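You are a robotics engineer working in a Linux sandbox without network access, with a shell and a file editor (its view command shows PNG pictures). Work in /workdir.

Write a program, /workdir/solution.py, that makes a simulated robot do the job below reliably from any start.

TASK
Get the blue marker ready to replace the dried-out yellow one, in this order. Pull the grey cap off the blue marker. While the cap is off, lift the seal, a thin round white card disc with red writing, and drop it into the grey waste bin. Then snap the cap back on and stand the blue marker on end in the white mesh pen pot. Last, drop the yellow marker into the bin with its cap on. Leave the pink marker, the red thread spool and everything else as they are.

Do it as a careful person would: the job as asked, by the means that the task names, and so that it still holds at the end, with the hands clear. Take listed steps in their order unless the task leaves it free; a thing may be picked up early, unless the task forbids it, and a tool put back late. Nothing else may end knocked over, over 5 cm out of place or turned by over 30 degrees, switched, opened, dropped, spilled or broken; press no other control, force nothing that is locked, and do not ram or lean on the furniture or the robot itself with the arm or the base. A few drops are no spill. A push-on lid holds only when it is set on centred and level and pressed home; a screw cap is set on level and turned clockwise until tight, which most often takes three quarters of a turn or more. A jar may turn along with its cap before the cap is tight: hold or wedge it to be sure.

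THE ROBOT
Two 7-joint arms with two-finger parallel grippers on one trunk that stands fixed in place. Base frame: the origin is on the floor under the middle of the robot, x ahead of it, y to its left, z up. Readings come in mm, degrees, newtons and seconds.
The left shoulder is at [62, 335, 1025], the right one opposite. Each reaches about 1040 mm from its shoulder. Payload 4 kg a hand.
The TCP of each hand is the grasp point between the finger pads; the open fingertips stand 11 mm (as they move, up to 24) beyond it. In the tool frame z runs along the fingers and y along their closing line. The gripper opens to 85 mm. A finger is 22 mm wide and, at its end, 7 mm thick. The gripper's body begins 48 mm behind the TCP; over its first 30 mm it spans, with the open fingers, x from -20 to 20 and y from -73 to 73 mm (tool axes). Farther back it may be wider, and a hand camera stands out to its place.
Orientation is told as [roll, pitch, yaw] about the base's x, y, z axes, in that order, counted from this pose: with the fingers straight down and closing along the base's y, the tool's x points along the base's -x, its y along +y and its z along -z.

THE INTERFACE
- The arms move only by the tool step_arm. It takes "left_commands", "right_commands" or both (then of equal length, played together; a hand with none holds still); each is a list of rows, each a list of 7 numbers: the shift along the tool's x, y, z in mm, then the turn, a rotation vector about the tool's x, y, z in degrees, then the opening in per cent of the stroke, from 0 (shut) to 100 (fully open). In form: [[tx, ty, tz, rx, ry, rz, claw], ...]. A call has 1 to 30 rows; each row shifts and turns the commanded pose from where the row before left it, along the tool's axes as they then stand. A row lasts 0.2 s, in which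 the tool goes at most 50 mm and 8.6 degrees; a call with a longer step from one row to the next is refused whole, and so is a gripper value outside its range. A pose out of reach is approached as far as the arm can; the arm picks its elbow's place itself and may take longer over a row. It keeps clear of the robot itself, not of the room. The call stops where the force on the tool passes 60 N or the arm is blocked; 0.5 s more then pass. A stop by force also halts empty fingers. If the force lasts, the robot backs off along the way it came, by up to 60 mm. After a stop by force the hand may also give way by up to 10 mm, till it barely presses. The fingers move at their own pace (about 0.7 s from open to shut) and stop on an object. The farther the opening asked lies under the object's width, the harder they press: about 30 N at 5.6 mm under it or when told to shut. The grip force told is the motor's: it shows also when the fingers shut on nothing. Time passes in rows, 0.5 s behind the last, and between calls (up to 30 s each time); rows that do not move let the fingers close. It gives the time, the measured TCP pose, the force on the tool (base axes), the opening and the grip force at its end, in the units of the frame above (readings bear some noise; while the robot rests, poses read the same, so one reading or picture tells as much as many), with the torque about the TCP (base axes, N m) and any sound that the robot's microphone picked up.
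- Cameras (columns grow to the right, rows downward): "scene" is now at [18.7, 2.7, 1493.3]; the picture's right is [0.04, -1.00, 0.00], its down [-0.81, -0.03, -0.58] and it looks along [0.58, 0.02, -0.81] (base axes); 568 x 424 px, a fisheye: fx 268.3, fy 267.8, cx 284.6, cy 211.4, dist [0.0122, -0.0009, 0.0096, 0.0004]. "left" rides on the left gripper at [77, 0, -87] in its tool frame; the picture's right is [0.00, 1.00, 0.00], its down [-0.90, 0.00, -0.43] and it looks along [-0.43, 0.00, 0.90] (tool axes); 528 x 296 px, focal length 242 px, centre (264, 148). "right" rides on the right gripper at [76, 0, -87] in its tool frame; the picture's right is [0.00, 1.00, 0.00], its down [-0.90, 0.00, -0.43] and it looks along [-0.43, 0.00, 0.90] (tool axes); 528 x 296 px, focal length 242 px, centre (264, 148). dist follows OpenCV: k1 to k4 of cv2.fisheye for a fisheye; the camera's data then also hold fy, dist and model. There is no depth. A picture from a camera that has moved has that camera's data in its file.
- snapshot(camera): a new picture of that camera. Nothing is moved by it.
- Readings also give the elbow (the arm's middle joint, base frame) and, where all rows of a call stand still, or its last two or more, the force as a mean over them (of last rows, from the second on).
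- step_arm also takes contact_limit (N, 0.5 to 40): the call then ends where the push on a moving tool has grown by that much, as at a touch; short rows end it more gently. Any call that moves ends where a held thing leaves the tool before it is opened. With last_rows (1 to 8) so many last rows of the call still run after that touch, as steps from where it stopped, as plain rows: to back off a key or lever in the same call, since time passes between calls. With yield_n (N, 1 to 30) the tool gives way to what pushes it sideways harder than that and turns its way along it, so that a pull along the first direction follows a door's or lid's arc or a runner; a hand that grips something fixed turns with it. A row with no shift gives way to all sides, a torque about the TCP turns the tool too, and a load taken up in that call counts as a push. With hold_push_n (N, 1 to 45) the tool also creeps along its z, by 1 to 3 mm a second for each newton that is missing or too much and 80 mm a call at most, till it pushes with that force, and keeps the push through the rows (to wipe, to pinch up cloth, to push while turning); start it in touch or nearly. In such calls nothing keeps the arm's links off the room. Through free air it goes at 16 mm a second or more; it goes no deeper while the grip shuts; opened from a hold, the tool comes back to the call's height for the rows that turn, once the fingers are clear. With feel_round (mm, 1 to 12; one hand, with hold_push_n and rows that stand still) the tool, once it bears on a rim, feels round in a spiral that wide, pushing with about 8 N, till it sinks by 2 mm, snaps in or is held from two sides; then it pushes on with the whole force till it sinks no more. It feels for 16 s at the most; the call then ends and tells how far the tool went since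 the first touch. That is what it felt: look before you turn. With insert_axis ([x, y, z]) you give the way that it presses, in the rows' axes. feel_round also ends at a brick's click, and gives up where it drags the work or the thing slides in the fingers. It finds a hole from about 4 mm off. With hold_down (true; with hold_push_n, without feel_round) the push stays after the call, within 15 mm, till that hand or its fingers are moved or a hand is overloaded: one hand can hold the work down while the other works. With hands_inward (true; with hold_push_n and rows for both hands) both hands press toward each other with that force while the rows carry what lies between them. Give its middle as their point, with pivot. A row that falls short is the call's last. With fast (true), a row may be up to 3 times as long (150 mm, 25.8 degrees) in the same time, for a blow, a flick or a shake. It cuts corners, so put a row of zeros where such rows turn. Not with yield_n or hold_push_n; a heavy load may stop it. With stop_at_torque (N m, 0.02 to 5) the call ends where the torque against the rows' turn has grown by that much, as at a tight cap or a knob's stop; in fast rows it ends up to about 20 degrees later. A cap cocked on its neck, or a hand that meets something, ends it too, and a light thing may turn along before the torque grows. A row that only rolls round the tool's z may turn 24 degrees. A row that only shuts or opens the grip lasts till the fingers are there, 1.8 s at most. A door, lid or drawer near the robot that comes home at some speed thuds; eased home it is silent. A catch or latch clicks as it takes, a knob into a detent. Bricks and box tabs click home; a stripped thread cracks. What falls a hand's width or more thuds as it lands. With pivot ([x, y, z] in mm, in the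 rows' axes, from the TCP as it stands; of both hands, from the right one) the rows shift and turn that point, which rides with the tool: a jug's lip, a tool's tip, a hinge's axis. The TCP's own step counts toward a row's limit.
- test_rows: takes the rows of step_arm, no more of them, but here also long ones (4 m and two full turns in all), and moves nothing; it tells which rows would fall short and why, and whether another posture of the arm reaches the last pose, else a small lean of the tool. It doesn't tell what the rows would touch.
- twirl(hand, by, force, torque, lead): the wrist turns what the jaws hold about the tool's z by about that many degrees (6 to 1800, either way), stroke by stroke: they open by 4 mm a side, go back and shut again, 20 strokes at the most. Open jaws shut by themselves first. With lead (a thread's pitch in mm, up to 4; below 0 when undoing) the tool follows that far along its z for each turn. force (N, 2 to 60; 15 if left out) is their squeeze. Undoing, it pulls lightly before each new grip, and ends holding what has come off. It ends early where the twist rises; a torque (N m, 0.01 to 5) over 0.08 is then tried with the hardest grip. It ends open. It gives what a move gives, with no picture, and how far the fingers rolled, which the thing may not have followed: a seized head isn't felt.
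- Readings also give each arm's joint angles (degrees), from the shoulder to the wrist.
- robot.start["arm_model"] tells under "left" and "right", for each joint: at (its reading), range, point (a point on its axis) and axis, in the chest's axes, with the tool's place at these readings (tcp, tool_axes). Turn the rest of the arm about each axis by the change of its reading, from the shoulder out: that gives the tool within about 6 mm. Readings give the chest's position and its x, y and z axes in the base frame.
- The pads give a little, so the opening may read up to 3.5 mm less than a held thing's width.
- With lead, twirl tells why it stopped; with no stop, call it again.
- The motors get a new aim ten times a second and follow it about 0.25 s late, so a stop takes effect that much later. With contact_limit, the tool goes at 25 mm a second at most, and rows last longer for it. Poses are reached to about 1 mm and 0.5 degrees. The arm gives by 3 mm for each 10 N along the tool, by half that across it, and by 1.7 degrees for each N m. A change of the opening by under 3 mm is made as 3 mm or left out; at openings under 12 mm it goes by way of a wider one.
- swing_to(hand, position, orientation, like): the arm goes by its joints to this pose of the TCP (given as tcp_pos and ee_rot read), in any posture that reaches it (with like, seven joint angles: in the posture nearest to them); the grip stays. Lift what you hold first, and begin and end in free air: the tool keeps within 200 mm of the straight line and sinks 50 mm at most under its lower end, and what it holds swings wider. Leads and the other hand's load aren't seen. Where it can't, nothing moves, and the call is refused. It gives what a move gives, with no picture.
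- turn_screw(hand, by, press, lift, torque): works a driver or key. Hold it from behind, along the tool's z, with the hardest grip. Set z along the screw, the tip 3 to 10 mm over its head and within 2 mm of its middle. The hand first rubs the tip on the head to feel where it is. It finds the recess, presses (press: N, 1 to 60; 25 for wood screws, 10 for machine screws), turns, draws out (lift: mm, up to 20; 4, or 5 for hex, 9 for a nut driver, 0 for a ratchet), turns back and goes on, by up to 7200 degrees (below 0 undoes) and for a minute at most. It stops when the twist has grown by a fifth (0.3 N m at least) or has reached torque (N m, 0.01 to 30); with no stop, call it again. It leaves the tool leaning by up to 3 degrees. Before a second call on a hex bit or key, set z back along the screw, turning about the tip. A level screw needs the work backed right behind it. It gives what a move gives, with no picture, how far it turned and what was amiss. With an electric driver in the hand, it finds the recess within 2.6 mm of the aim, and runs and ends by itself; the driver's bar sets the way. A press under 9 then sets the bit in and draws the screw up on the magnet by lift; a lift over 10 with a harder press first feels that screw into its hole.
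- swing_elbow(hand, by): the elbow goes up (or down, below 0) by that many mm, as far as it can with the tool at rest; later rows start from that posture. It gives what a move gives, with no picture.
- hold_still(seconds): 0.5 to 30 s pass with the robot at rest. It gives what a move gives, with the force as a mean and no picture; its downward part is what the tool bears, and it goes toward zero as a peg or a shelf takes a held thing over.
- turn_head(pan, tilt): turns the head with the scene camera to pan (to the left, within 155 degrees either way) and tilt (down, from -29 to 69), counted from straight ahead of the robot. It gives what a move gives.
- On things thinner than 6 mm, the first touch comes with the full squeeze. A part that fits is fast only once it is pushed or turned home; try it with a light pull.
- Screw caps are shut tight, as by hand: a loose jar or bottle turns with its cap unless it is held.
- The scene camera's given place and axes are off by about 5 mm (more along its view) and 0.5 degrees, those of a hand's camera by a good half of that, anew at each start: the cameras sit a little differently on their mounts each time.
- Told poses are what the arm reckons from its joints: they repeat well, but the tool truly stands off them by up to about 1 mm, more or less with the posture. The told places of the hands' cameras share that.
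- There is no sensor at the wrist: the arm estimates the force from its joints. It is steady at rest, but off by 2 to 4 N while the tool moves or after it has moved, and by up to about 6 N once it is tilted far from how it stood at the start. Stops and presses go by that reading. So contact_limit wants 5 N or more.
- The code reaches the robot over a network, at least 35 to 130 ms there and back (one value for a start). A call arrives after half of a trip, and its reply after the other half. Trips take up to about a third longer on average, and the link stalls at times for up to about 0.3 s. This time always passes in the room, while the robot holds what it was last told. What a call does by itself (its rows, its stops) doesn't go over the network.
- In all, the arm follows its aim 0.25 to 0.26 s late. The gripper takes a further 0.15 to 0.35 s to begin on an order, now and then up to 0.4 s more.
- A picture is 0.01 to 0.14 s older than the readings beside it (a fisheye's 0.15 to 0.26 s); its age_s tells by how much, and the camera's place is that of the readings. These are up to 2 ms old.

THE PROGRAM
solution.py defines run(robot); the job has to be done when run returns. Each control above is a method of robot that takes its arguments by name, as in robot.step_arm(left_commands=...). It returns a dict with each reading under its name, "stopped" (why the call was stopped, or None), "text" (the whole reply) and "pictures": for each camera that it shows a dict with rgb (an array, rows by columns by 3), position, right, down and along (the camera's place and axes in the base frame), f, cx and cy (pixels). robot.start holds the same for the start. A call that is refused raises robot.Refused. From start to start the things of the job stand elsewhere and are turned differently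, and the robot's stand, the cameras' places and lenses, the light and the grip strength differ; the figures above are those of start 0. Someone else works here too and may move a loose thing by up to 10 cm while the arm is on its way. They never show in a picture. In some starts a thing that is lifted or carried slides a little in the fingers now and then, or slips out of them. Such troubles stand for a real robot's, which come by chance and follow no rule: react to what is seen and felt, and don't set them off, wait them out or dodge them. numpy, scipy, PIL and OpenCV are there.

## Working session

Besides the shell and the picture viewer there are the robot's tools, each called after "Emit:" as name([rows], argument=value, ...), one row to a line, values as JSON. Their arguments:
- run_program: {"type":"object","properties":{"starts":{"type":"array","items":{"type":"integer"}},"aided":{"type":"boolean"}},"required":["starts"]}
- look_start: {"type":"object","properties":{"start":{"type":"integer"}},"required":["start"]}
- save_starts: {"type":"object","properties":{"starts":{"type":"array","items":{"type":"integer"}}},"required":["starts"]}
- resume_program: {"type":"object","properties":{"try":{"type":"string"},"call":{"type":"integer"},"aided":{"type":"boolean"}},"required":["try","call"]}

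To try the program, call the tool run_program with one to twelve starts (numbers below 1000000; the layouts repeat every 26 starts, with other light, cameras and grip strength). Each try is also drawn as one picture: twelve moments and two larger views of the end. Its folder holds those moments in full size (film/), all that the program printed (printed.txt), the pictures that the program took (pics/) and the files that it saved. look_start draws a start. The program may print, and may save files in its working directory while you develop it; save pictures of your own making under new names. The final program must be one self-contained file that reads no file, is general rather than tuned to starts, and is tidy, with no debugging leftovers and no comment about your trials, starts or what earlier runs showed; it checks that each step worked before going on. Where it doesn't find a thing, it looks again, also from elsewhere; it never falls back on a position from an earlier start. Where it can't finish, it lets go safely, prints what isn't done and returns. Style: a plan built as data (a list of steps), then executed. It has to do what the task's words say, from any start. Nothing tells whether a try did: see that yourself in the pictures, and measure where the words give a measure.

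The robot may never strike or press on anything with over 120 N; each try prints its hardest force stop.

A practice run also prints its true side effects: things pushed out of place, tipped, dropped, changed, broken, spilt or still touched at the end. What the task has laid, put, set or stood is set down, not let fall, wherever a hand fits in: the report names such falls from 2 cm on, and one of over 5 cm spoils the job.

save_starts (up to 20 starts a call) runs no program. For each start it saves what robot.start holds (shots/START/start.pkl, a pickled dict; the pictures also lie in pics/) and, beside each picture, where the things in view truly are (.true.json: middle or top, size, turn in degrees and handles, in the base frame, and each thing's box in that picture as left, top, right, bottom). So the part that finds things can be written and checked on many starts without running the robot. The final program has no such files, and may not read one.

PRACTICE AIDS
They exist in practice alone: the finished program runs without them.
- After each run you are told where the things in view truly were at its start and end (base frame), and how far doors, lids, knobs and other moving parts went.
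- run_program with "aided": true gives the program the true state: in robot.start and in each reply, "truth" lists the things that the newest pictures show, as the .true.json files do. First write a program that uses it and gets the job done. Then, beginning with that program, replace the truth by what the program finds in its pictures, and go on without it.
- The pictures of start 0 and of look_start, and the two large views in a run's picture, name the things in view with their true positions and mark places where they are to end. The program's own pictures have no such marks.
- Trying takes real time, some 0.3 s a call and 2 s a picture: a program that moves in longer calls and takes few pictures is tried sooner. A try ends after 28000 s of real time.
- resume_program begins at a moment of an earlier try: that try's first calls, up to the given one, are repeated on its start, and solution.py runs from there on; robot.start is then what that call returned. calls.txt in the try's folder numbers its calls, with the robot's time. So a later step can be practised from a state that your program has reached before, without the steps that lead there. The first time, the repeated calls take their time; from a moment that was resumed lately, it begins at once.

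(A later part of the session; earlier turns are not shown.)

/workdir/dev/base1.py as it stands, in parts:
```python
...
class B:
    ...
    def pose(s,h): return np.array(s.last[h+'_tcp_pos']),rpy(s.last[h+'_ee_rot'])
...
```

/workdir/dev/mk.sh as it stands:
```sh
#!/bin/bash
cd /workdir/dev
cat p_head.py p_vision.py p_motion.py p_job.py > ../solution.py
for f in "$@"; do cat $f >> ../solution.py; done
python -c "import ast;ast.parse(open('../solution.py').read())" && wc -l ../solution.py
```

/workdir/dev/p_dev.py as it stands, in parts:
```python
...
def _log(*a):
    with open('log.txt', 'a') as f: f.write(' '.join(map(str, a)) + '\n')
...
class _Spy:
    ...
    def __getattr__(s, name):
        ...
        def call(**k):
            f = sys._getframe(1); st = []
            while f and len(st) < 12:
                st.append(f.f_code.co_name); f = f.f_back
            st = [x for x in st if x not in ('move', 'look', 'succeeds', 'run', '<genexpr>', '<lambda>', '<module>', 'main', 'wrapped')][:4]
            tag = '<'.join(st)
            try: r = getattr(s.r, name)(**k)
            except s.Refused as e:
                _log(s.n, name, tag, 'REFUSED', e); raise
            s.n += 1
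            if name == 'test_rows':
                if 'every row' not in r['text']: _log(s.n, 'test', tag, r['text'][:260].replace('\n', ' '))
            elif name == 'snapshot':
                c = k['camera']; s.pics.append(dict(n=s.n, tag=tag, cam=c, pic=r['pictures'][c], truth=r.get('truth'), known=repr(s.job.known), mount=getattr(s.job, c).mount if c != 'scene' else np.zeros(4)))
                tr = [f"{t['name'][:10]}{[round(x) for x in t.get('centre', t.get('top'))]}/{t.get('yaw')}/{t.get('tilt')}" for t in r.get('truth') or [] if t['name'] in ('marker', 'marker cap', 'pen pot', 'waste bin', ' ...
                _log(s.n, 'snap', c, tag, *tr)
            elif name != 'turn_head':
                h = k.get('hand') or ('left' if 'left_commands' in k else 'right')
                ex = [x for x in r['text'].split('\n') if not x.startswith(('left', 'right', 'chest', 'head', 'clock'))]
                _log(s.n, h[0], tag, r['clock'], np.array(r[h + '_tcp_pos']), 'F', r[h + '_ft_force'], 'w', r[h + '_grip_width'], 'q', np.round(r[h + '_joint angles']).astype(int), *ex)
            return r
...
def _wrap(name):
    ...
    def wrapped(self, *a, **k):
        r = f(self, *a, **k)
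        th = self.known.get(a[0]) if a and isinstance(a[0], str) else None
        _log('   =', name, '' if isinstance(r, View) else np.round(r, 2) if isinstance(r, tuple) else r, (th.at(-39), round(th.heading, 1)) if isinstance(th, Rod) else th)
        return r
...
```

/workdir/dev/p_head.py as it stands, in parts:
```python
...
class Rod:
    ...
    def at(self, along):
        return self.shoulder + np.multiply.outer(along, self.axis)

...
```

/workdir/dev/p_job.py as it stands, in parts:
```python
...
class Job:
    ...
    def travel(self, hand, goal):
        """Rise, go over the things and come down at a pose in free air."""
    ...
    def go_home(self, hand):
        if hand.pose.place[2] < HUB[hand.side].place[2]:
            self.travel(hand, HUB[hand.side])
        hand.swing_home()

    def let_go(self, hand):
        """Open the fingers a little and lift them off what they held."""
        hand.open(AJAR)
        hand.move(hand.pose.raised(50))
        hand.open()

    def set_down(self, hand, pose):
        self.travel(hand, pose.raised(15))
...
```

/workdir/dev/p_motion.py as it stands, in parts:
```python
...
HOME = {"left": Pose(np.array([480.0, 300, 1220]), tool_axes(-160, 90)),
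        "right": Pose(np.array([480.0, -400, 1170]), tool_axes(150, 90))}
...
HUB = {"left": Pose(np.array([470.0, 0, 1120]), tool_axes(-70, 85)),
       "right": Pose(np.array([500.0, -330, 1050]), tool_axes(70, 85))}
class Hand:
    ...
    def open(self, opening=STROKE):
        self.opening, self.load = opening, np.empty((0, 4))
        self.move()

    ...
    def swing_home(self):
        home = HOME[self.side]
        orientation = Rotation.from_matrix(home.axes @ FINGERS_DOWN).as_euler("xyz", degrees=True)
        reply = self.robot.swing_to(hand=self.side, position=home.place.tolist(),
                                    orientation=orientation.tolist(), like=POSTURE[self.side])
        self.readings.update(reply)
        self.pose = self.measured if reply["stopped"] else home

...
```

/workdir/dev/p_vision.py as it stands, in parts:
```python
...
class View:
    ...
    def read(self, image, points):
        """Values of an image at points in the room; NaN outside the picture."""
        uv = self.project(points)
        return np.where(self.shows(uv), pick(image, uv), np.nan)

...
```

```bash
cd /workdir; cut -c1-215 runs/010_start8/log.txt
```

```text
1 r open<survey<_run_code<_run_module_as_main 1.3 [ 356.9 -118.6 1221.3] F [0.0, 0.0, 0.1] w 85.3 q [ 31   9  -5  65   1 107 144]
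2 r swing_home<go_home<survey<_run_code 3.9 [ 480.2 -399.7 1169.6] F [-0.8, 0.5, 1.5] w 85.3 q [-11  16  -1  65   0  99 160]
3 l open<survey<_run_code<_run_module_as_main 4.7 [ 349.4  139.2 1220.3] F [2.4, 0.3, 0.8] w 85.3 q [ 32   6  -1  68   0 106 147]
4 l swing_home<go_home<survey<_run_code 6.9 [ 480.4  300.3 1219.6] F [1.3, -1.5, -0.4] w 85.3 q [  3  17   0  54   0 109 156]
5 snap left survey<_run_code<_run_module_as_main marker[650, -102, 768]/-90.0/90 round gree[650, 40, 803]/-90.0/0 pen pot[638, -393, 764]/-16.0/None marker[630, 138, 768]/-90.0/90 waste bin[617, 363, 895]/-7.0/0 pen
6 snap right survey<_run_code<_run_module_as_main marker[650, -102, 768]/-90.0/90 round gree[650, 40, 803]/-90.0/0 pen pot[638, -393, 764]/-16.0/None marker[630, 138, 768]/-90.0/90 waste bin[617, 363, 895]/-7.0/0 pe
8 snap scene overview<survey<_run_code<_run_module_as_main marker[650, -102, 768]/-90.0/90 round gree[650, 40, 803]/-90.0/0 pen pot[638, -393, 764]/-16.0/None marker[630, 138, 768]/-90.0/90 waste bin[617, 363, 895]/
10 l travel<take<uncap<_run_code 12.4 [649.2 -71.  897.3] F [2.5, 1.0, 1.0] w 85.3 q [ 20  54  -1  59 -37  59  86]
11 snap left watch<take<uncap<_run_code marker[650, -102, 768]/-90.0/90 round gree[650, 40, 803]/-90.0/0 pen pot[638, -393, 764]/-16.0/None marker[630, 138, 768]/-90.0/90 marker cap[650, -159, 768]/-90.0/90 thread s
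   = watch  (array([ 648.5, -101.3,  768. ]), np.float64(-89.8))
12 l take<uncap<_run_code<_run_module_as_main 13.8 [648.2 -71.7 820.6] F [1.3, -1.0, -0.2] w 85.3 q [ 19  60  -4  62 -38  52  92]
13 snap left watch<take<uncap<_run_code marker[650, -102, 768]/-90.0/90 round gree[650, 40, 803]/-90.0/0 pen pot[638, -393, 764]/-16.0/None marker[630, 138, 768]/-90.0/90 marker cap[650, -159, 768]/-90.0/90 thread s
   = watch  (array([ 648.3, -101.3,  768. ]), np.float64(-90.1))
14 l take<uncap<_run_code<_run_module_as_main 15.6 [648.  -71.6 803.4] F [1.4, 0.8, 0.3] w 38.1 q [ 19  61  -4  63 -40  50  94]
15 l take<uncap<_run_code<_run_module_as_main 17.0 [647.9 -71.5 785.1] F [1.1, -1.3, 0.8] w 38.1 q [ 19  62  -4  63 -40  49  95]
16 l shut<take<uncap<_run_code 18.3 [647.9 -71.5 785.3] F [1.1, -1.3, 0.9] w 15.9 q [ 19  62  -4  63 -40  49  95]
18 r travel<take<uncap<_run_code 21.4 [ 648.4 -164.4  820.4] F [-2.2, 1.4, -0.6] w 85.3 q [ -3  55  -4  74 -38  58 113]
19 snap right watch<take<uncap<_run_code marker[649, -102, 768]/-178.0/90 round gree[650, 40, 803]/-90.0/0 pen pot[638, -393, 764]/-16.0/None marker[630, 138, 768]/-90.0/90 marker cap[650, -160, 768]/-175.0/90 marke
   = watch  (array([ 649.1, -100.9,  768. ]), np.float64(-89.1))
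20 r take<uncap<_run_code<_run_module_as_main 23.1 [ 650.2 -163.1  803.6] F [-2.1, 2.1, 1.3] w 37.5 q [ -3  56  -4  73 -38  58 114]
21 r take<uncap<_run_code<_run_module_as_main 24.5 [ 650.  -163.9  785.5] F [-2.4, 2.2, 1.0] w 37.5 q [ -4  58  -5  74 -38  56 116]
22 r shut<take<uncap<_run_code 25.6 [ 650. -164.  786.] F [-3.0, 2.2, 2.1] w 15.1 q [ -4  58  -5  73 -38  56 116]
23 snap right watch<cap_gap<uncap<_run_code marker[649, -102, 768]/-178.0/90 round gree[650, 40, 803]/-90.0/0 pen pot[638, -393, 764]/-16.0/None marker[630, 138, 768]/-90.0/90 marker cap[650, -160, 768]/-176.0/90 ma
   = watch  (array([ 649. , -101.1,  768. ]), np.float64(-89.2))
   = cap_gap [23.5 -0.2 -0.4] None
24 r uncap<_run_code<_run_module_as_main 27.7 [ 650.6 -182.   786.2] F [-1.0, 4.0, 3.7] w 15.1 q [ -5  58  -4  73 -38  58 117] heard: pop
25 r uncap<_run_code<_run_module_as_main 29.1 [ 650.9 -213.8  786.2] F [-1.4, 4.3, 3.4] w 15.1 q [ -8  58  -4  72 -37  60 119]
26 snap right watch<uncap<_run_code<_run_module_as_main marker[649, -102, 768]/173.0/90 round gree[650, 40, 803]/-90.0/0 pen pot[638, -393, 764]/-16.0/None marker[630, 138, 768]/-90.0/90 marker cap[650, -209, 768]/-
   = watch  (array([ 648.8, -101.9,  768. ]), np.float64(-89.4))
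27 l open<let_go<uncap<_run_code 30.6 [647.8 -71.4 785.4] F [1.2, -1.6, -1.5] w 38.1 q [ 19  62  -4  63 -40  49  95]
28 l let_go<uncap<_run_code<_run_module_as_main 31.6 [648.2 -71.4 835.6] F [1.4, -1.2, -0.3] w 38.1 q [ 19  58  -3  62 -38  53  91]
29 l open<let_go<uncap<_run_code 33.0 [648.1 -71.4 835.6] F [1.3, -0.9, 0.0] w 85.3 q [ 19  58  -3  62 -38  53  91]
31 l travel<pinch_seal<bin_seal<_run_code 35.8 [639.4  37.5 890.6] F [2.0, 0.8, 1.4] w 85.3 q [60 48 41 80 -7 41 40]
32 snap left sight<pinch_seal<bin_seal<_run_code marker[649, -102, 768]/-90.0/90 round gree[650, 40, 803]/-90.0/0 pen pot[638, -393, 764]/-16.0/None marker[630, 138, 768]/-90.0/90 marker cap[650, -209, 768]/179.0/90
   = sight True [648.1  38.3 803. ]
34 l pinch_seal<bin_seal<_run_code<_run_module_as_main 38.6 [586.5  39.5 817.9] F [2.7, 1.4, 1.3] w 27.5 q [ 97  93  69 119 -10 -24   4]
35 snap left pinch_seal<bin_seal<_run_code<_run_module_as_main marker[649, -102, 768]/-90.0/90 round gree[650, 40, 803]/-90.0/0 pen pot[638, -393, 764]/-16.0/None marker[630, 138, 768]/-90.0/90 marker cap[650, -209,
36 l pinch_seal<bin_seal<_run_code<_run_module_as_main 40.3 [611.7  39.5 818.4] F [1.6, 2.1, -0.1] w 27.5 q [ 94  92  70 116  -9 -24   5]
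37 l shut<pinch_seal<bin_seal<_run_code 41.7 [611.7  38.5 818.3] F [1.7, 1.5, -0.8] w 0.3 q [ 93  92  70 117  -9 -25   5]
38 l pinch_seal<bin_seal<_run_code<_run_module_as_main 43.1 [611.8  38.8 878.6] F [2.9, 2.4, 1.1] w 0.3 q [ 93  83  73 119  -3 -25   8]
40 l travel<hover_over_bin<drop_into_bin<bin_seal 47.9 [ 615.2  363.5 1129.9] F [2.2, -0.9, 0.3] w 0.3 q [  9  27  24  58 -12  87  98]
41 snap left sight<hover_over_bin<drop_into_bin<bin_seal marker[649, -102, 768]/-90.0/90 round gree[623, 367, 1089]/-87.0/80 pen pot[638, -393, 764]/-16.0/None marker[630, 138, 768]/-90.0/90 marker cap[650, -209, 76
   = sight True [ 616.7  358.8 1030. ]
42 l drop_into_bin<bin_seal<_run_code<_run_module_as_main 49.3 [ 617.1  358.6 1050. ] F [1.5, -0.9, 0.3] w 0.3 q [ 11  28  25  72 -13  73 100]
43 l open<drop_into_bin<bin_seal<_run_code 51.1 [ 616.9  358.9 1049.5] F [1.5, -0.4, -0.8] w 85.3 q [ 11  28  25  72 -13  73 100] heard: thud
44 l drop_into_bin<bin_seal<_run_code<_run_module_as_main 52.1 [ 617.1  358.2 1129.4] F [2.1, -0.6, -0.6] w 84.8 q [ 10  28  24  57 -12  87  98]
45 snap left drop_into_bin<bin_seal<_run_code<_run_module_as_main marker[649, -102, 768]/-90.0/90 round gree[583, 361, 764]/-87.0/0 pen pot[638, -393, 764]/-16.0/None marker[630, 138, 768]/-90.0/90 marker cap[650, -
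47 l travel<take<recap<_run_code 56.4 [647.6 -73.  897.9] F [1.2, 0.5, -1.4] w 85.3 q [ 22  54   3  60 -41  60  88]
48 snap left watch<take<recap<_run_code marker[649, -102, 768]/-90.0/90 round gree[583, 361, 764]/-87.0/0 pen pot[638, -393, 764]/-16.0/None marker[630, 138, 768]/-90.0/90 marker cap[650, -209, 768]/171.0/90 pen pot
   = watch  (array([ 648.1, -101.6,  768. ]), np.float64(-89.5))
49 l take<recap<_run_code<_run_module_as_main 57.7 [648.3 -72.2 820.4] F [2.0, -1.1, 1.7] w 85.3 q [ 21  59   0  63 -42  52  94]
50 snap left watch<take<recap<_run_code marker[649, -102, 768]/-90.0/90 round gree[583, 361, 764]/-87.0/0 pen pot[638, -393, 764]/-16.0/None marker[630, 138, 768]/-90.0/90 marker cap[650, -209, 768]/172.0/90 marker 
   = watch  (array([ 648. , -101.2,  768. ]), np.float64(-89.6))
51 l take<recap<_run_code<_run_module_as_main 58.9 [647.3 -71.5 802.9] F [0.4, -0.2, 0.9] w 37.5 q [ 21  60   1  63 -44  51  95]
52 l take<recap<_run_code<_run_module_as_main 60.3 [647.4 -71.1 784.9] F [1.8, -0.1, 0.7] w 37.5 q [ 21  62   0  64 -44  50  97]
53 l shut<take<recap<_run_code 61.7 [647.4 -71.2 785.1] F [1.7, 0.0, 1.1] w 15.7 q [ 21  62   0  64 -44  50  97]
54 snap right watch<cap_gap<line_up_cap<press_cap_on marker[649, -102, 768]/140.0/90 round gree[583, 361, 764]/-87.0/0 pen pot[638, -393, 764]/-16.0/None marker[630, 138, 768]/-90.0/90 marker cap[650, -209, 768]/172
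   = watch  (array([ 648.3, -102. ,  768. ]), np.float64(-89.3))
   = cap_gap [72.1  0.3 -0.4] None
55 r line_up_cap<press_cap_on<recap<_run_code 63.2 [ 649.5 -194.8  786.3] F [-0.5, -1.3, 3.0] w 15.1 q [ -6  58  -4  73 -38  58 118]
56 snap right watch<cap_gap<line_up_cap<press_cap_on marker[649, -102, 768]/156.0/90 round gree[583, 361, 764]/-87.0/0 pen pot[638, -393, 764]/-16.0/None marker[630, 138, 768]/-90.0/90 marker cap[649, -190, 768]/-14
   = watch  (array([ 648.4, -101.7,  768. ]), np.float64(-89.1))
   = cap_gap [53.7 -0.5  0.2] None
57 r line_up_cap<press_cap_on<recap<_run_code 64.1 [ 649.9 -194.2  786.2] F [-1.6, -1.5, 3.4] w 15.1 q [ -6  58  -4  73 -38  58 118]
58 snap right watch<cap_gap<line_up_cap<press_cap_on marker[649, -102, 768]/158.0/90 round gree[583, 361, 764]/-87.0/0 pen pot[638, -393, 764]/-16.0/None marker[630, 138, 768]/-90.0/90 marker cap[649, -190, 768]/-14
   = watch  (array([ 648.2, -101.8,  768. ]), np.float64(-89.0))
   = cap_gap [52.8 -0.1  0.4] None
59 snap right watch<cap_gap<line_up_cap<press_cap_on marker[649, -102, 768]/159.0/90 round gree[583, 361, 764]/-87.0/0 pen pot[638, -393, 764]/-16.0/None marker[630, 138, 768]/-90.0/90 marker cap[649, -190, 768]/-13
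   = watch  (array([ 648.2, -101.8,  768. ]), np.float64(-89.0))
   = cap_gap [52.9 -0.1  0.4] None
60 r line_up_cap<press_cap_on<recap<_run_code 65.5 [ 650.7 -179.5  786.3] F [-1.5, -2.3, 2.4] w 15.1 q [ -5  58  -4  73 -38  58 117]
61 snap right watch<cap_gap<line_up_cap<press_cap_on marker[649, -102, 768]/163.0/90 round gree[583, 361, 764]/-87.0/0 pen pot[638, -393, 764]/-16.0/None marker[630, 138, 768]/-90.0/90 marker cap[650, -175, 768]/-15
   = watch  (array([ 648.3, -101. ,  768. ]), np.float64(-88.9))
   = cap_gap [38.9  0.6  0. ] None
62 r line_up_cap<press_cap_on<recap<_run_code 66.5 [ 650.2 -179.   786.2] F [-0.3, -1.7, 2.2] w 15.1 q [ -5  58  -5  73 -38  57 117]
63 snap right watch<cap_gap<line_up_cap<press_cap_on marker[649, -102, 768]/171.0/90 round gree[583, 361, 764]/-87.0/0 pen pot[638, -393, 764]/-16.0/None marker[630, 138, 768]/-90.0/90 marker cap[650, -175, 768]/-15
   = watch  (array([ 648.4, -101.2,  768. ]), np.float64(-89.1))
   = cap_gap [38.5  0.2 -0.3] None
64 r press_cap_on<recap<_run_code<_run_module_as_main 68.8 [ 649.3 -165.1  786.4] F [-0.4, -1.9, 2.6] w 15.1 q [ -4  58  -5  73 -38  56 116]
65 r press_cap_on<recap<_run_code<_run_module_as_main 69.9 [ 649.9 -162.7  786.4] F [-1.2, -5.4, 3.2] w 15.1 q [ -3  58  -5  73 -38  56 115]
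66 r press_cap_on<recap<_run_code<_run_module_as_main 71.1 [ 651.  -160.1  786.2] F [-2.0, -8.7, 3.7] w 15.1 q [ -3  58  -5  73 -38  56 115]
67 r press_cap_on<recap<_run_code<_run_module_as_main 72.3 [ 651.8 -156.4  786.4] F [-1.7, -10.3, 3.8] w 15.1 q [ -3  58  -5  73 -38  56 114] heard: snap
68 r press_cap_on<recap<_run_code<_run_module_as_main 74.1 [ 649.6 -163.5  786.2] F [-1.1, 2.4, 2.3] w 15.1 q [ -3  58  -4  73 -39  57 116]
69 snap right watch<cap_gap<press_cap_on<recap marker[649, -102, 768]/142.0/90 round gree[583, 361, 764]/-87.0/0 pen pot[638, -393, 764]/-16.0/None marker[630, 138, 768]/-90.0/90 marker cap[649, -159, 768]/-131.0/90
   = watch  (array([ 648.4, -100.7,  768. ]), np.float64(-89.2))
   = cap_gap [23.4 -0.1 -0.2] None
70 r press_cap_on<recap<_run_code<_run_module_as_main 75.4 [ 649.3 -165.7  786.4] F [-0.8, 5.8, 2.0] w 15.1 q [ -4  58  -4  73 -39  57 116]
71 snap right watch<cap_gap<press_cap_on<recap marker[648, -104, 768]/-126.0/90 round gree[583, 361, 764]/-87.0/0 pen pot[638, -393, 764]/-16.0/None marker[630, 138, 768]/-90.0/90 marker cap[649, -161, 768]/-115.0/9
   = watch  (array([ 648. , -102.6,  768. ]), np.float64(-89.2))
   = cap_gap [23.5 -0.1 -0.3] None
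72 r press_cap_on<recap<_run_code<_run_module_as_main 76.5 [ 649.7 -164.6  786.2] F [-1.5, 1.5, 2.3] w 15.1 q [ -3  58  -4  73 -38  57 116]
   = press_cap_on True None
73 l open<let_go<recap<_run_code 77.9 [647.5 -71.5 784.8] F [1.4, 0.1, 0.4] w 38.1 q [ 20  62   0  64 -44  50  97]
74 l let_go<recap<_run_code<_run_module_as_main 78.9 [646.5 -70.9 834.7] F [0.5, -0.2, 0.8] w 38.1 q [ 21  58   0  63 -42  54  93]
75 l open<let_go<recap<_run_code 80.2 [646.7 -71.1 834.9] F [0.6, 0.5, 0.6] w 85.3 q [ 21  58   0  63 -42  54  93]
77 l travel<go_home<recap<_run_code 82.8 [ 469.7    1.2 1120.4] F [-0.1, 1.1, -0.8] w 85.3 q [ 48  27  22  59 -13  92  40]
78 l swing_home<go_home<recap<_run_code 89.4 [ 480.   300.2 1220.1] F [0.6, -1.0, -1.3] w 85.3 q [  3  17  -1  54   0 109 156]
80 r travel<stand_in_pot<_run_code<_run_module_as_main 92.0 [ 566.3 -386.2 1018.3] F [-0.2, 0.3, 1.2] w 15.1 q [  8  27  14  78   3  73 108]
81 snap right sight<stand_in_pot<_run_code<_run_module_as_main marker[559, -356, 961]/104.0/45 round gree[583, 361, 764]/-87.0/0 pen pot[638, -393, 764]/-16.0/None marker[630, 138, 768]/-90.0/90 marker cap[568, -396
   = sight True [ 637.5 -390.3  764. ]
82 snap right stand_in_pot<_run_code<_run_module_as_main marker[559, -356, 961]/104.0/45 round gree[583, 361, 764]/-87.0/0 pen pot[638, -393, 764]/-16.0/None marker[630, 138, 768]/-90.0/90 marker cap[568, -396, 1001
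83 r stand_in_pot<_run_code<_run_module_as_main 94.1 [ 633.8 -374.9 1010.9] F [-1.7, -1.1, 2.5] w 15.1 q [36 42 28 79 38 68 73]
84 r stand_in_pot<_run_code<_run_module_as_main 97.3 [ 633.2 -374.4  945.3] F [-2.3, -1.2, 3.5] w 15.1 q [37 47 29 83 37 61 68]
85 snap right stand_in_pot<_run_code<_run_module_as_main marker[637, -390, 883]/104.0/2 round gree[583, 361, 764]/-87.0/0 pen pot[638, -393, 764]/-16.0/None marker[630, 138, 768]/-90.0/90 marker cap[637, -392, 940]/
86 r stand_in_pot<_run_code<_run_module_as_main 99.7 [ 633.2 -374.6  903.5] F [-0.7, -0.4, 4.3] w 15.1 q [37 51 29 84 38 58 64]
87 r stand_in_pot<_run_code<_run_module_as_main 102.1 [ 633.4 -374.6  891.8] F [-1.3, -1.6, 5.5] w 15.1 q [37 52 28 85 38 57 62] stopped in row 9 (right hand): the force on the tool changed by as much as was asked; 
88 r open<stand_in_pot<_run_code<_run_module_as_main 103.6 [ 633.5 -374.6  891.8] F [-1.3, -1.7, 4.3] w 37.5 q [37 52 28 85 38 57 62]
89 r stand_in_pot<_run_code<_run_module_as_main 105.2 [ 619.5 -319.8  933.2] F [-1.9, -2.4, 2.6] w 37.5 q [41 49 27 81 36 66 64]
90 snap right stand_in_pot<_run_code<_run_module_as_main marker[637, -388, 829]/104.0/0 round gree[583, 361, 764]/-87.0/0 pen pot[638, -393, 764]/-16.0/None marker[630, 138, 768]/-90.0/90 marker cap[637, -388, 886]/
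91 r open<stand_in_pot<_run_code<_run_module_as_main 106.9 [ 619.5 -320.1  933.4] F [-1.8, -2.4, 2.7] w 85.3 q [41 49 27 81 36 66 64]
93 r travel<go_home<stand_in_pot<_run_code 109.5 [ 500.2 -329.5 1050. ] F [-0.6, 0.8, 1.1] w 85.3 q [  9  18  18  86 -10  77  80]
94 r swing_home<go_home<stand_in_pot<_run_code 114.3 [ 479.5 -400.2 1170.6] F [-1.4, 0.7, -0.3] w 85.3 q [-10  16  -1  65   0  99 159]
   = carry_grip Grip(along=-39.0, turn=0, dip=90) None
97 l travel<take<bin_yellow<_run_code 117.6 [630.  137.8 898.9] F [2.2, -1.0, -0.9] w 85.3 q [23 46  9 64 -8 70 76]
98 snap left watch<take<bin_yellow<_run_code marker[637, -388, 829]/104.0/0 round gree[583, 361, 764]/-87.0/0 pen pot[638, -393, 764]/-16.0/None marker[630, 138, 768]/-90.0/90 marker cap[630, 81, 768]/-90.0/90 threa
   = watch  (array([628.8, 137.2, 768. ]), np.float64(-89.8))
99 l take<bin_yellow<_run_code<_run_module_as_main 119.6 [630.  135.5 820.8] F [1.4, -1.2, -0.2] w 85.3 q [24 51 10 69 -9 60 77]
100 snap left watch<take<bin_yellow<_run_code marker[637, -388, 829]/104.0/0 round gree[583, 361, 764]/-87.0/0 pen pot[638, -393, 764]/-16.0/None marker[630, 138, 768]/-90.0/90 marker cap[630, 81, 768]/-90.0/90 thre
   = watch  (array([628.6, 136.6, 768. ]), np.float64(-90.0))
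101 l take<bin_yellow<_run_code<_run_module_as_main 122.2 [630.1 135.2 804.6] F [0.3, -1.5, -0.7] w 38.3 q [23 53 10 69 -9 59 77]
102 l take<bin_yellow<_run_code<_run_module_as_main 123.6 [629.5 135.3 786.2] F [0.7, 0.0, -0.2] w 38.3 q [23 54  9 70 -9 57 77]
103 l shut<take<bin_yellow<_run_code 125.0 [629.5 135.3 786.4] F [0.6, 0.0, -0.2] w 15.7 q [23 54  9 70 -9 57 77]
105 l travel<hover_over_bin<drop_into_bin<bin_yellow 129.4 [ 617.3  359.5 1129.2] F [2.0, -2.4, 0.0] w 15.7 q [ 6 27 17 57 -9 87 96]
106 snap left sight<hover_over_bin<drop_into_bin<bin_yellow marker[637, -388, 829]/104.0/0 round gree[583, 361, 764]/-87.0/0 pen pot[638, -393, 764]/-16.0/None marker[621, 362, 1111]/-177.0/90 marker cap[624, 305, 1
   = sight True [ 616.5  359.  1030. ]
107 l drop_into_bin<bin_yellow<_run_code<_run_module_as_main 130.7 [ 616.7  358.5 1050.2] F [2.4, -1.8, -0.2] w 15.7 q [ 6 27 16 71 -8 72 96]
108 l open<drop_into_bin<bin_yellow<_run_code 132.3 [ 616.7  359.1 1050.2] F [0.7, -0.4, -0.9] w 85.3 q [ 6 27 16 71 -9 72 97] heard: thud
109 l drop_into_bin<bin_yellow<_run_code<_run_module_as_main 133.3 [ 617.   359.2 1129.6] F [2.9, -0.5, -0.4] w 85.3 q [ 5 27 16 57 -8 87 96]
110 snap left drop_into_bin<bin_yellow<_run_code<_run_module_as_main marker[637, -388, 829]/104.0/0 round gree[583, 361, 764]/-87.0/0 pen pot[638, -393, 764]/-16.0/None marker[616, 359, 772]/178.0/90 waste bin[617, 
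111 l swing_home<go_home<bin_yellow<_run_code 137.3 [ 480.1  299.8 1219.9] F [0.1, -1.0, -0.3] w 85.3 q [  4  17   0  54   0 109 156]
## The job is done.
```

View /workdir/runs/010_start8/film.png

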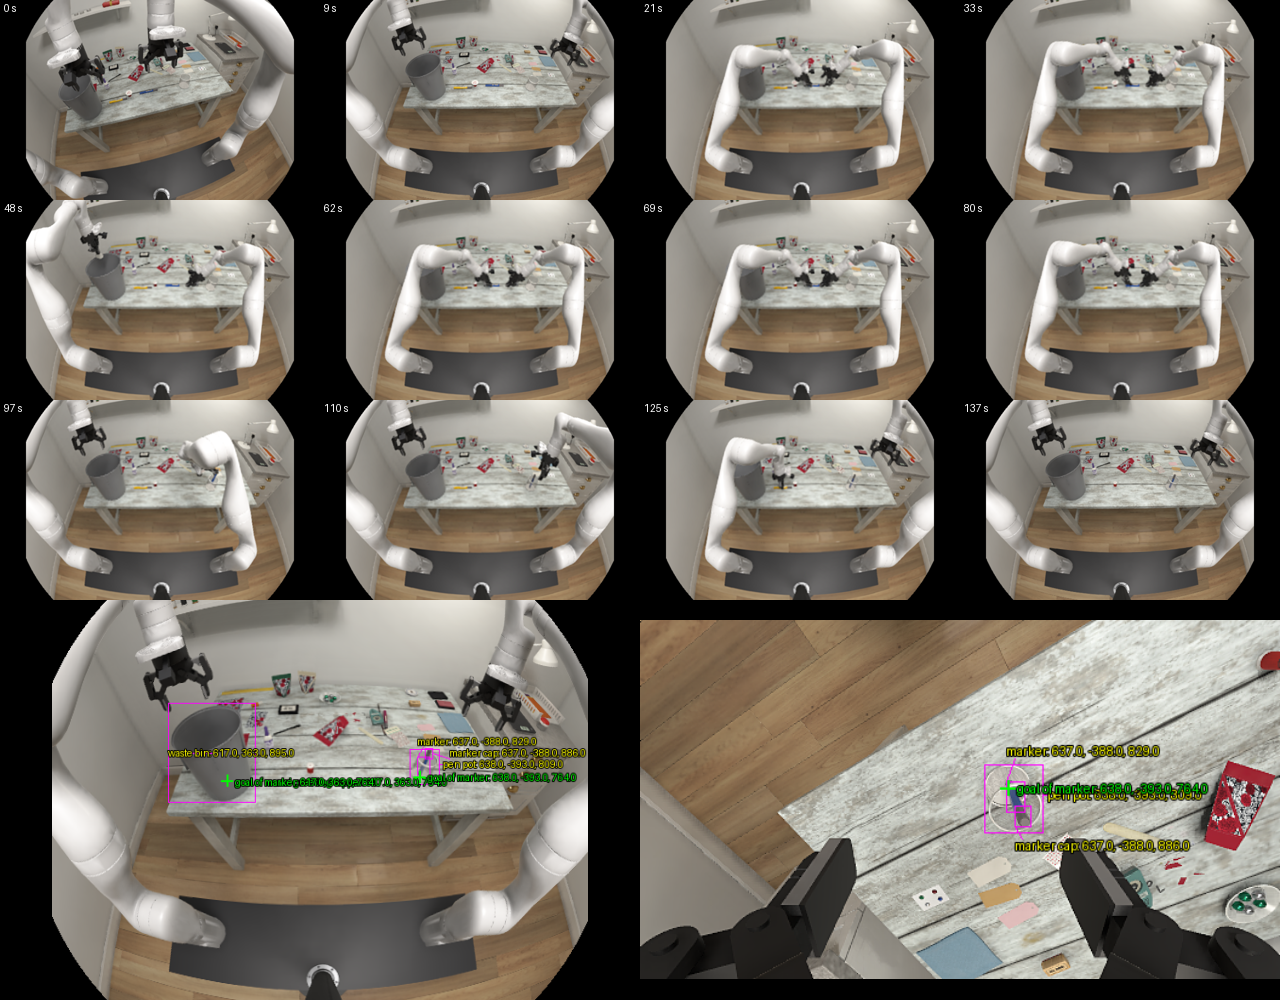

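```bash
cd /workdir/dev; python - <<'E'
s=open('p_job.py').read()
s=s.replace('''        if hand.pose.place[2] < HUB[hand.side].place[2]:
            self.travel(hand, HUB[hand.side])
        hand.swing_home()
''','''        self.travel(hand, HOME[hand.side])
        hand.swing_home()
''')
s=s.replace('''            hand.open()
            self.go_home(hand)
        views''','''            hand.open()
            hand.swing_home()
        views''')
open('p_job.py','w').write(s)
s=open('p_dev.py').read()
s=s.replace("'main', 'wrapped')][:4]","'main', 'wrapped', '_run_code', '_run_module_as_main')][:3]")
s=s.replace("_log(s.n, 'snap', c, tag, *tr)","new = [t for t in tr if t.split('/')[0] not in s.T]; s.T.update({t.split('/')[0]: 1 for t in tr}); _log(s.n, 'snap', c, tag, *new)")
s=s.replace("np.round(r, 2) if isinstance(r, tuple) else r, (th.at(-39), round(th.heading, 1)) if isinstance(th, Rod) else th)","np.round(r, 2) if isinstance(r, tuple) else r, f'{th.at(-39)} {th.heading:.1f}' if isinstance(th, Rod) else '' if th is None else th)")
open('p_dev.py','w').write(s)
E
./mk.sh p_dev.py
cat > sm.sh <<'E'
#!/bin/bash
# summary of the runs with this prefix
cd /workdir/runs
for d in $(ls -d $1_* | sort -t t -k3 -n); do echo "== $d"; grep -h "^##\|REFUSED\|left the tool\|work_spot\|press_cap_on False\|out of reach" $d/log.txt | cut -c1-${2:-200} | head -${3:-8}; done
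E
chmod +x sm.sh
```

```text
1125 ../solution.py
```

Emit:
run_program(starts=[0,2,3,9,10,20,24,25], aided=true)

```text
start 0: the program ran to its end; ended at 152 s after 126 calls; force stops 0; side effects: none; picture: runs/011_start0/film.png
truly, at the start (base frame, mm): marker middle [650.0, -152.0, 768.0], turned -90.0 degrees; round greeting topper middle [650.0, -10.0, 803.0], turned -90.0 degrees; pen pot top [545.0, -432.0, 764.0], turned -119.0 degrees; marker middle [630.0, 88.0, 768.0], turned -90.0 degrees
truly, at the end (base frame, mm): marker middle [543.0, -432.0, 829.0], turned 98.0 degrees; round greeting topper middle [594.0, 300.0, 764.0], turned -94.0 degrees; bin top [610.0, 300.0, 764.0], turned -90.0 degrees; pen pot top [545.0, -432.0, 764.0], turned -119.0 degrees; marker middle [660.0, 299.0, 772.0], turned -5.0 degrees; marker cap middle [543.0, -432.0, 886.0], turned 98.0 degrees; waste bin middle [610.0, 300.0, 895.0], turned -90.0 degrees; pen pot middle [545.0, -432.0, 809.0], turned -119.0 degrees
truly, parts that move: gift box lip turns from 0 (shut) to 36 (open) degrees: -0 at the start, -0 to -0 on the way, -0 at the end; tapered flap turns from 90 (shut) to -2 (open) degrees: -2 at the start, -2 to -2 on the way, -2 at the end; gift box side turns from 0 (shut) to 10 (open) degrees: 0 at the start, 0 to 0 on the way, 0 at the end; square flap turns from 90 (shut) to 6 (open) degrees: 6 at the start, 6 to 6 on the way, 6 at the end; rhinestone pack end turns from -30 (shut) to 30 (open) degrees: 16.5 at the start, 16.5 to 16.5 on the way, 16.5 at the end; gift box lip turns from 0 (shut) to 36 (open) degrees: -0 at the start, -0 to -0 on the way, -0 at the end; gift box lip turns from 0 (shut) to 36 (open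) degrees: -0 at the start, -0 to -0 on the way, -0 at the end; card blank front turns from 0 (shut) to 150 (open) degrees: 30 at the start, 30 to 30 on the way, 30 at the end
Could not drop the yellow marker into the bin: the yellow marker is not where it was.
The job is done.

start 2: the program ran to its end; ended at 163 s after 154 calls; force stops 0; side effects: none; picture: runs/011_start2/film.png
truly, at the start (base frame, mm): marker middle [550.0, -102.0, 768.0], turned -90.0 degrees; round greeting topper middle [550.0, 40.0, 803.0], turned -90.0 degrees; pen pot top [620.0, -282.0, 764.0], turned 6.0 degrees; marker middle [530.0, 138.0, 768.0], turned -90.0 degrees
truly, at the end (base frame, mm): marker middle [551.0, -103.0, 768.0], turned -90.0 degrees; pen pot top [624.0, -302.0, 764.0], turned 9.0 degrees; marker middle [530.0, 138.0, 768.0], turned -90.0 degrees; waste bin middle [519.0, 449.0, 895.0], turned -174.0 degrees; pen pot middle [624.0, -302.0, 809.0], turned 9.0 degrees
truly, parts that move: gift box lip turns from 0 (shut) to 36 (open) degrees: -0 at the start, -0 to -0 on the way, -0 at the end; tapered flap turns from 90 (shut) to -2 (open) degrees: -2 at the start, -2 to -2 on the way, -2 at the end; gift box side turns from 0 (shut) to 10 (open) degrees: 0 at the start, 0 to 0 on the way, 0 at the end; square flap turns from 90 (shut) to 6 (open) degrees: 6 at the start, 6 to 6 on the way, 6 at the end; rhinestone pack end turns from -30 (shut) to 30 (open) degrees: 16.5 at the start, 16.5 to 16.5 on the way, 16.5 at the end; gift box lip turns from 0 (shut) to 36 (open) degrees: -0 at the start, -0 to -0 on the way, -0 at the end; gift box lip turns from 0 (shut) to 36 (open) degrees: -0 at the start, -0 to -0 on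 the way, -0 at the end
Could not stand the blue marker in the pen pot: the right hand finds no clear way.
Could not stand the blue marker in the pen pot: the right hand finds no clear way.
Could not stand the blue marker in the pen pot: the right hand finds no clear way.
Could not stand the blue marker in the pen pot: the right hand finds no clear way.
Not done: stand the blue marker in the pen pot; drop the yellow marker into the bin.

start 3: the program ran to its end; ended at 161 s after 133 calls; force stops 0; side effects: none; picture: runs/011_start3/film.png
truly, at the start (base frame, mm): marker middle [600.0, -152.0, 768.0], turned -90.0 degrees; round greeting topper middle [600.0, -10.0, 803.0], turned -90.0 degrees; pen pot top [683.0, -312.0, 764.0], turned 104.0 degrees; marker middle [580.0, 88.0, 768.0], turned -90.0 degrees
truly, at the end (base frame, mm): marker middle [681.0, -314.0, 829.0], turned 112.0 degrees; round greeting topper middle [495.0, 378.0, 764.0], turned -83.0 degrees; bin top [525.0, 383.0, 764.0], turned 86.0 degrees; pen pot top [683.0, -312.0, 764.0], turned 104.0 degrees; marker middle [560.0, 383.0, 772.0], turned -29.0 degrees; waste bin middle [525.0, 383.0, 895.0], turned 86.0 degrees; marker cap middle [681.0, -314.0, 886.0], turned 112.0 degrees; pen pot middle [683.0, -312.0, 809.0], turned 104.0 degrees
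truly, parts that move: gift box lip turns from 0 (shut) to 36 (open) degrees: -0 at the start, -0 to -0 on the way, -0 at the end; tapered flap turns from 90 (shut) to -2 (open) degrees: -2 at the start, -2 to -2 on the way, -2 at the end; gift box side turns from 0 (shut) to 10 (open) degrees: 0 at the start, 0 to 0 on the way, 0 at the end; square flap turns from 90 (shut) to 6 (open) degrees: 6 at the start, 6 to 6 on the way, 6 at the end; rhinestone pack end turns from -30 (shut) to 30 (open) degrees: 16.5 at the start, 16.5 to 16.5 on the way, 16.5 at the end; gift box lip turns from 0 (shut) to 36 (open) degrees: -0 at the start, -0 to -0 on the way, -0 at the end; gift box lip turns from 0 (shut) to 36 (open) degrees: -0 at the start, -0 to -0 on the way, -0 at the end; card blank front turns from 0 (shut) to 150 (open) degrees: 30 at the start, 30 to 30 on the way, 30 at the end
The job is done.

start 9: the program ran to its end; ended at 158 s after 140 calls; force stops 0; side effects: none; picture: runs/011_start9/film.png
truly, at the start (base frame, mm): marker middle [600.0, -202.0, 768.0], turned -90.0 degrees; round greeting topper middle [600.0, -60.0, 803.0], turned -90.0 degrees; pen pot top [618.0, -430.0, 764.0], turned -127.0 degrees; marker middle [580.0, 38.0, 768.0], turned -90.0 degrees
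truly, at the end (base frame, mm): marker middle [618.0, -431.0, 829.0], turned 100.0 degrees; round greeting topper middle [513.0, 357.0, 764.0], turned -90.0 degrees; bin top [526.0, 358.0, 764.0], turned 11.0 degrees; pen pot top [618.0, -430.0, 764.0], turned -127.0 degrees; marker middle [539.0, 355.0, 772.0], turned -3.0 degrees; marker cap middle [618.0, -431.0, 886.0], turned 100.0 degrees; waste bin middle [526.0, 358.0, 895.0], turned 11.0 degrees; pen pot middle [618.0, -430.0, 809.0], turned -127.0 degrees
truly, parts that move: gift box lip turns from 0 (shut) to 36 (open) degrees: -0 at the start, -0 to -0 on the way, -0 at the end; tapered flap turns from 90 (shut) to -2 (open) degrees: -2 at the start, -2 to -2 on the way, -2 at the end; gift box side turns from 0 (shut) to 10 (open) degrees: 0 at the start, 0 to 0 on the way, 0 at the end; square flap turns from 90 (shut) to 6 (open) degrees: 6 at the start, 6 to 6 on the way, 6 at the end; rhinestone pack end turns from -30 (shut) to 30 (open) degrees: 16.5 at the start, 16.5 to 16.5 on the way, 16.5 at the end; gift box lip turns from 0 (shut) to 36 (open) degrees: -0 at the start, -0 to -0 on the way, -0 at the end; card blank front turns from 0 (shut) to 150 (open) degrees: 30 at the start, 30 to 30 on the way, 30 at the end
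The job is done.

start 10: the program ran to its end; ended at 132 s after 116 calls; force stops 0; side effects: none; picture: runs/011_start10/film.png
truly, at the start (base frame, mm): marker middle [600.0, -202.0, 768.0], turned -90.0 degrees; round greeting topper middle [600.0, -60.0, 803.0], turned -90.0 degrees; pen pot top [506.0, -520.0, 764.0], turned 114.0 degrees; marker middle [580.0, 38.0, 768.0], turned -90.0 degrees; waste bin middle [552.0, 284.0, 895.0], turned 90.0 degrees
truly, at the end (base frame, mm): marker middle [503.0, -523.0, 829.0], turned 87.0 degrees; round greeting topper middle [532.0, 287.0, 764.0], turned -118.0 degrees; bin top [552.0, 284.0, 764.0], turned 90.0 degrees; pen pot top [506.0, -520.0, 764.0], turned 114.0 degrees; marker middle [601.0, 270.0, 772.0], turned -16.0 degrees; marker cap middle [503.0, -523.0, 886.0], turned 87.0 degrees; waste bin middle [552.0, 284.0, 895.0], turned 90.0 degrees; pen pot middle [506.0, -520.0, 809.0], turned 114.0 degrees
truly, parts that move: gift box lip turns from 0 (shut) to 36 (open) degrees: -0 at the start, -0 to -0 on the way, -0 at the end; tapered flap turns from 90 (shut) to -2 (open) degrees: -2 at the start, -2 to -2 on the way, -2 at the end; gift box side turns from 0 (shut) to 10 (open) degrees: 0 at the start, 0 to 0 on the way, 0 at the end; square flap turns from 90 (shut) to 6 (open) degrees: 6 at the start, 6 to 6 on the way, 6 at the end; rhinestone pack end turns from -30 (shut) to 30 (open) degrees: 16.5 at the start, 16.5 to 16.5 on the way, 16.5 at the end; gift box lip turns from 0 (shut) to 36 (open) degrees: -0 at the start, -0 to -0 on the way, -0 at the end; gift box lip turns from 0 (shut) to 36 (open) degrees: -0 at the start, -0 to -0 on the way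, -0 at the end; card blank front turns from 0 (shut) to 150 (open) degrees: 30 at the start, 30 to 30 on the way, 30 at the end
The job is done.

start 20: the program ran to its end; ended at 156 s after 128 calls; force stops 0; side effects: none; picture: runs/011_start20/film.png
truly, at the start (base frame, mm): marker middle [600.0, -102.0, 768.0], turned -90.0 degrees; round greeting topper middle [600.0, 40.0, 803.0], turned -90.0 degrees; pen pot top [628.0, -320.0, 764.0], turned 121.0 degrees; marker middle [580.0, 138.0, 768.0], turned -90.0 degrees
truly, at the end (base frame, mm): marker middle [629.0, -324.0, 829.0], turned 111.0 degrees; round greeting topper middle [587.0, 393.0, 764.0], turned -174.0 degrees; bin top [568.0, 402.0, 764.0], turned 86.0 degrees; marker middle [621.0, 408.0, 772.0], turned -178.0 degrees; marker cap middle [629.0, -324.0, 886.0], turned 111.0 degrees; waste bin middle [568.0, 402.0, 895.0], turned 86.0 degrees; pen pot middle [628.0, -320.0, 809.0], turned 121.0 degrees
truly, parts that move: gift box lip turns from 0 (shut) to 36 (open) degrees: -0 at the start, -0 to -0 on the way, -0 at the end; tapered flap turns from 90 (shut) to -2 (open) degrees: -2 at the start, -2 to -2 on the way, -2 at the end; gift box side turns from 0 (shut) to 10 (open) degrees: 0 at the start, 0 to 0 on the way, 0 at the end; square flap turns from 90 (shut) to 6 (open) degrees: 6 at the start, 6 to 6 on the way, 6 at the end; rhinestone pack end turns from -30 (shut) to 30 (open) degrees: 16.5 at the start, 16.5 to 16.5 on the way, 16.5 at the end; gift box lip turns from 0 (shut) to 36 (open) degrees: -0 at the start, -0 to -0 on the way, -0 at the end; gift box lip turns from 0 (shut) to 36 (open) degrees: -0 at the start, -0 to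 -0 on the way, -0 at the end; card blank front turns from 0 (shut) to 150 (open) degrees: 30 at the start, 30 to 30 on the way, 30 at the end
The job is done.

start 24: the program ran to its end; ended at 166 s after 131 calls; force stops 0; side effects: none; picture: runs/011_start24/film.png
truly, at the start (base frame, mm): marker middle [600.0, -102.0, 768.0], turned -90.0 degrees; round greeting topper middle [600.0, 40.0, 803.0], turned -90.0 degrees; pen pot top [553.0, -303.0, 764.0], turned -103.0 degrees; marker middle [580.0, 138.0, 768.0], turned -90.0 degrees
truly, at the end (base frame, mm): marker middle [553.0, -303.0, 829.0], turned 113.0 degrees; round greeting topper middle [471.0, 425.0, 764.0], turned 97.0 degrees; bin top [528.0, 464.0, 764.0], turned 79.0 degrees; pen pot top [553.0, -303.0, 764.0], turned -103.0 degrees; marker middle [542.0, 466.0, 772.0], turned 15.0 degrees; marker cap middle [553.0, -303.0, 886.0], turned 114.0 degrees; waste bin middle [528.0, 464.0, 895.0], turned 79.0 degrees; pen pot middle [553.0, -303.0, 809.0], turned -103.0 degrees
truly, parts that move: gift box lip turns from 0 (shut) to 36 (open) degrees: -0 at the start, -0 to -0 on the way, -0 at the end; tapered flap turns from 90 (shut) to -2 (open) degrees: -2 at the start, -2 to -2 on the way, -2 at the end; gift box side turns from 0 (shut) to 10 (open) degrees: 0 at the start, 0 to 0 on the way, 0 at the end; square flap turns from 90 (shut) to 6 (open) degrees: 6 at the start, 6 to 6 on the way, 6 at the end; rhinestone pack end turns from -30 (shut) to 30 (open) degrees: 16.5 at the start, 16.5 to 16.5 on the way, 16.5 at the end; gift box lip turns from 0 (shut) to 36 (open) degrees: -0 at the start, -0 to -0 on the way, -0 at the end; gift box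 lip turns from 0 (shut) to 36 (open) degrees: -0 at the start, -0 to -0 on the way, -0 at the end; card blank front turns from 0 (shut) to 150 (open) degrees: 30 at the start, 30 to 30 on the way, 30 at the end
The job is done.

start 25: the program ran to its end; ended at 149 s after 135 calls; force stops 0; side effects: none; picture: runs/011_start25/film.png
truly, at the start (base frame, mm): marker middle [650.0, -152.0, 768.0], turned -90.0 degrees; round greeting topper middle [650.0, -10.0, 803.0], turned -90.0 degrees; pen pot top [675.0, -340.0, 764.0], turned 73.0 degrees; marker middle [630.0, 88.0, 768.0], turned -90.0 degrees
truly, at the end (base frame, mm): marker middle [673.0, -334.0, 829.0], turned 109.0 degrees; round greeting topper middle [587.0, 302.0, 764.0], turned -88.0 degrees; bin top [626.0, 303.0, 764.0], turned 0.0 degrees; marker middle [580.0, 299.0, 772.0], turned 9.0 degrees; marker cap middle [673.0, -334.0, 886.0], turned 110.0 degrees; waste bin middle [626.0, 303.0, 895.0], turned 0.0 degrees; pen pot middle [675.0, -340.0, 809.0], turned 73.0 degrees
truly, parts that move: gift box lip turns from 0 (shut) to 36 (open) degrees: -0 at the start, -0 to -0 on the way, -0 at the end; tapered flap turns from 90 (shut) to -2 (open) degrees: -2 at the start, -2 to -2 on the way, -2 at the end; gift box side turns from 0 (shut) to 10 (open) degrees: 0 at the start, 0 to 0 on the way, 0 at the end; square flap turns from 90 (shut) to 6 (open) degrees: 6 at the start, 6 to 6 on the way, 6 at the end; rhinestone pack end turns from -30 (shut) to 30 (open) degrees: 16.5 at the start, 16.5 to 16.5 on the way, 16.5 at the end; gift box lip turns from 0 (shut) to 36 (open) degrees: -0 at the start, -0 to -0 on the way, -0 at the end; gift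 box lip turns from 0 (shut) to 36 (open) degrees: -0 at the start, -0 to -0 on the way, -0 at the end
The job is done.
```

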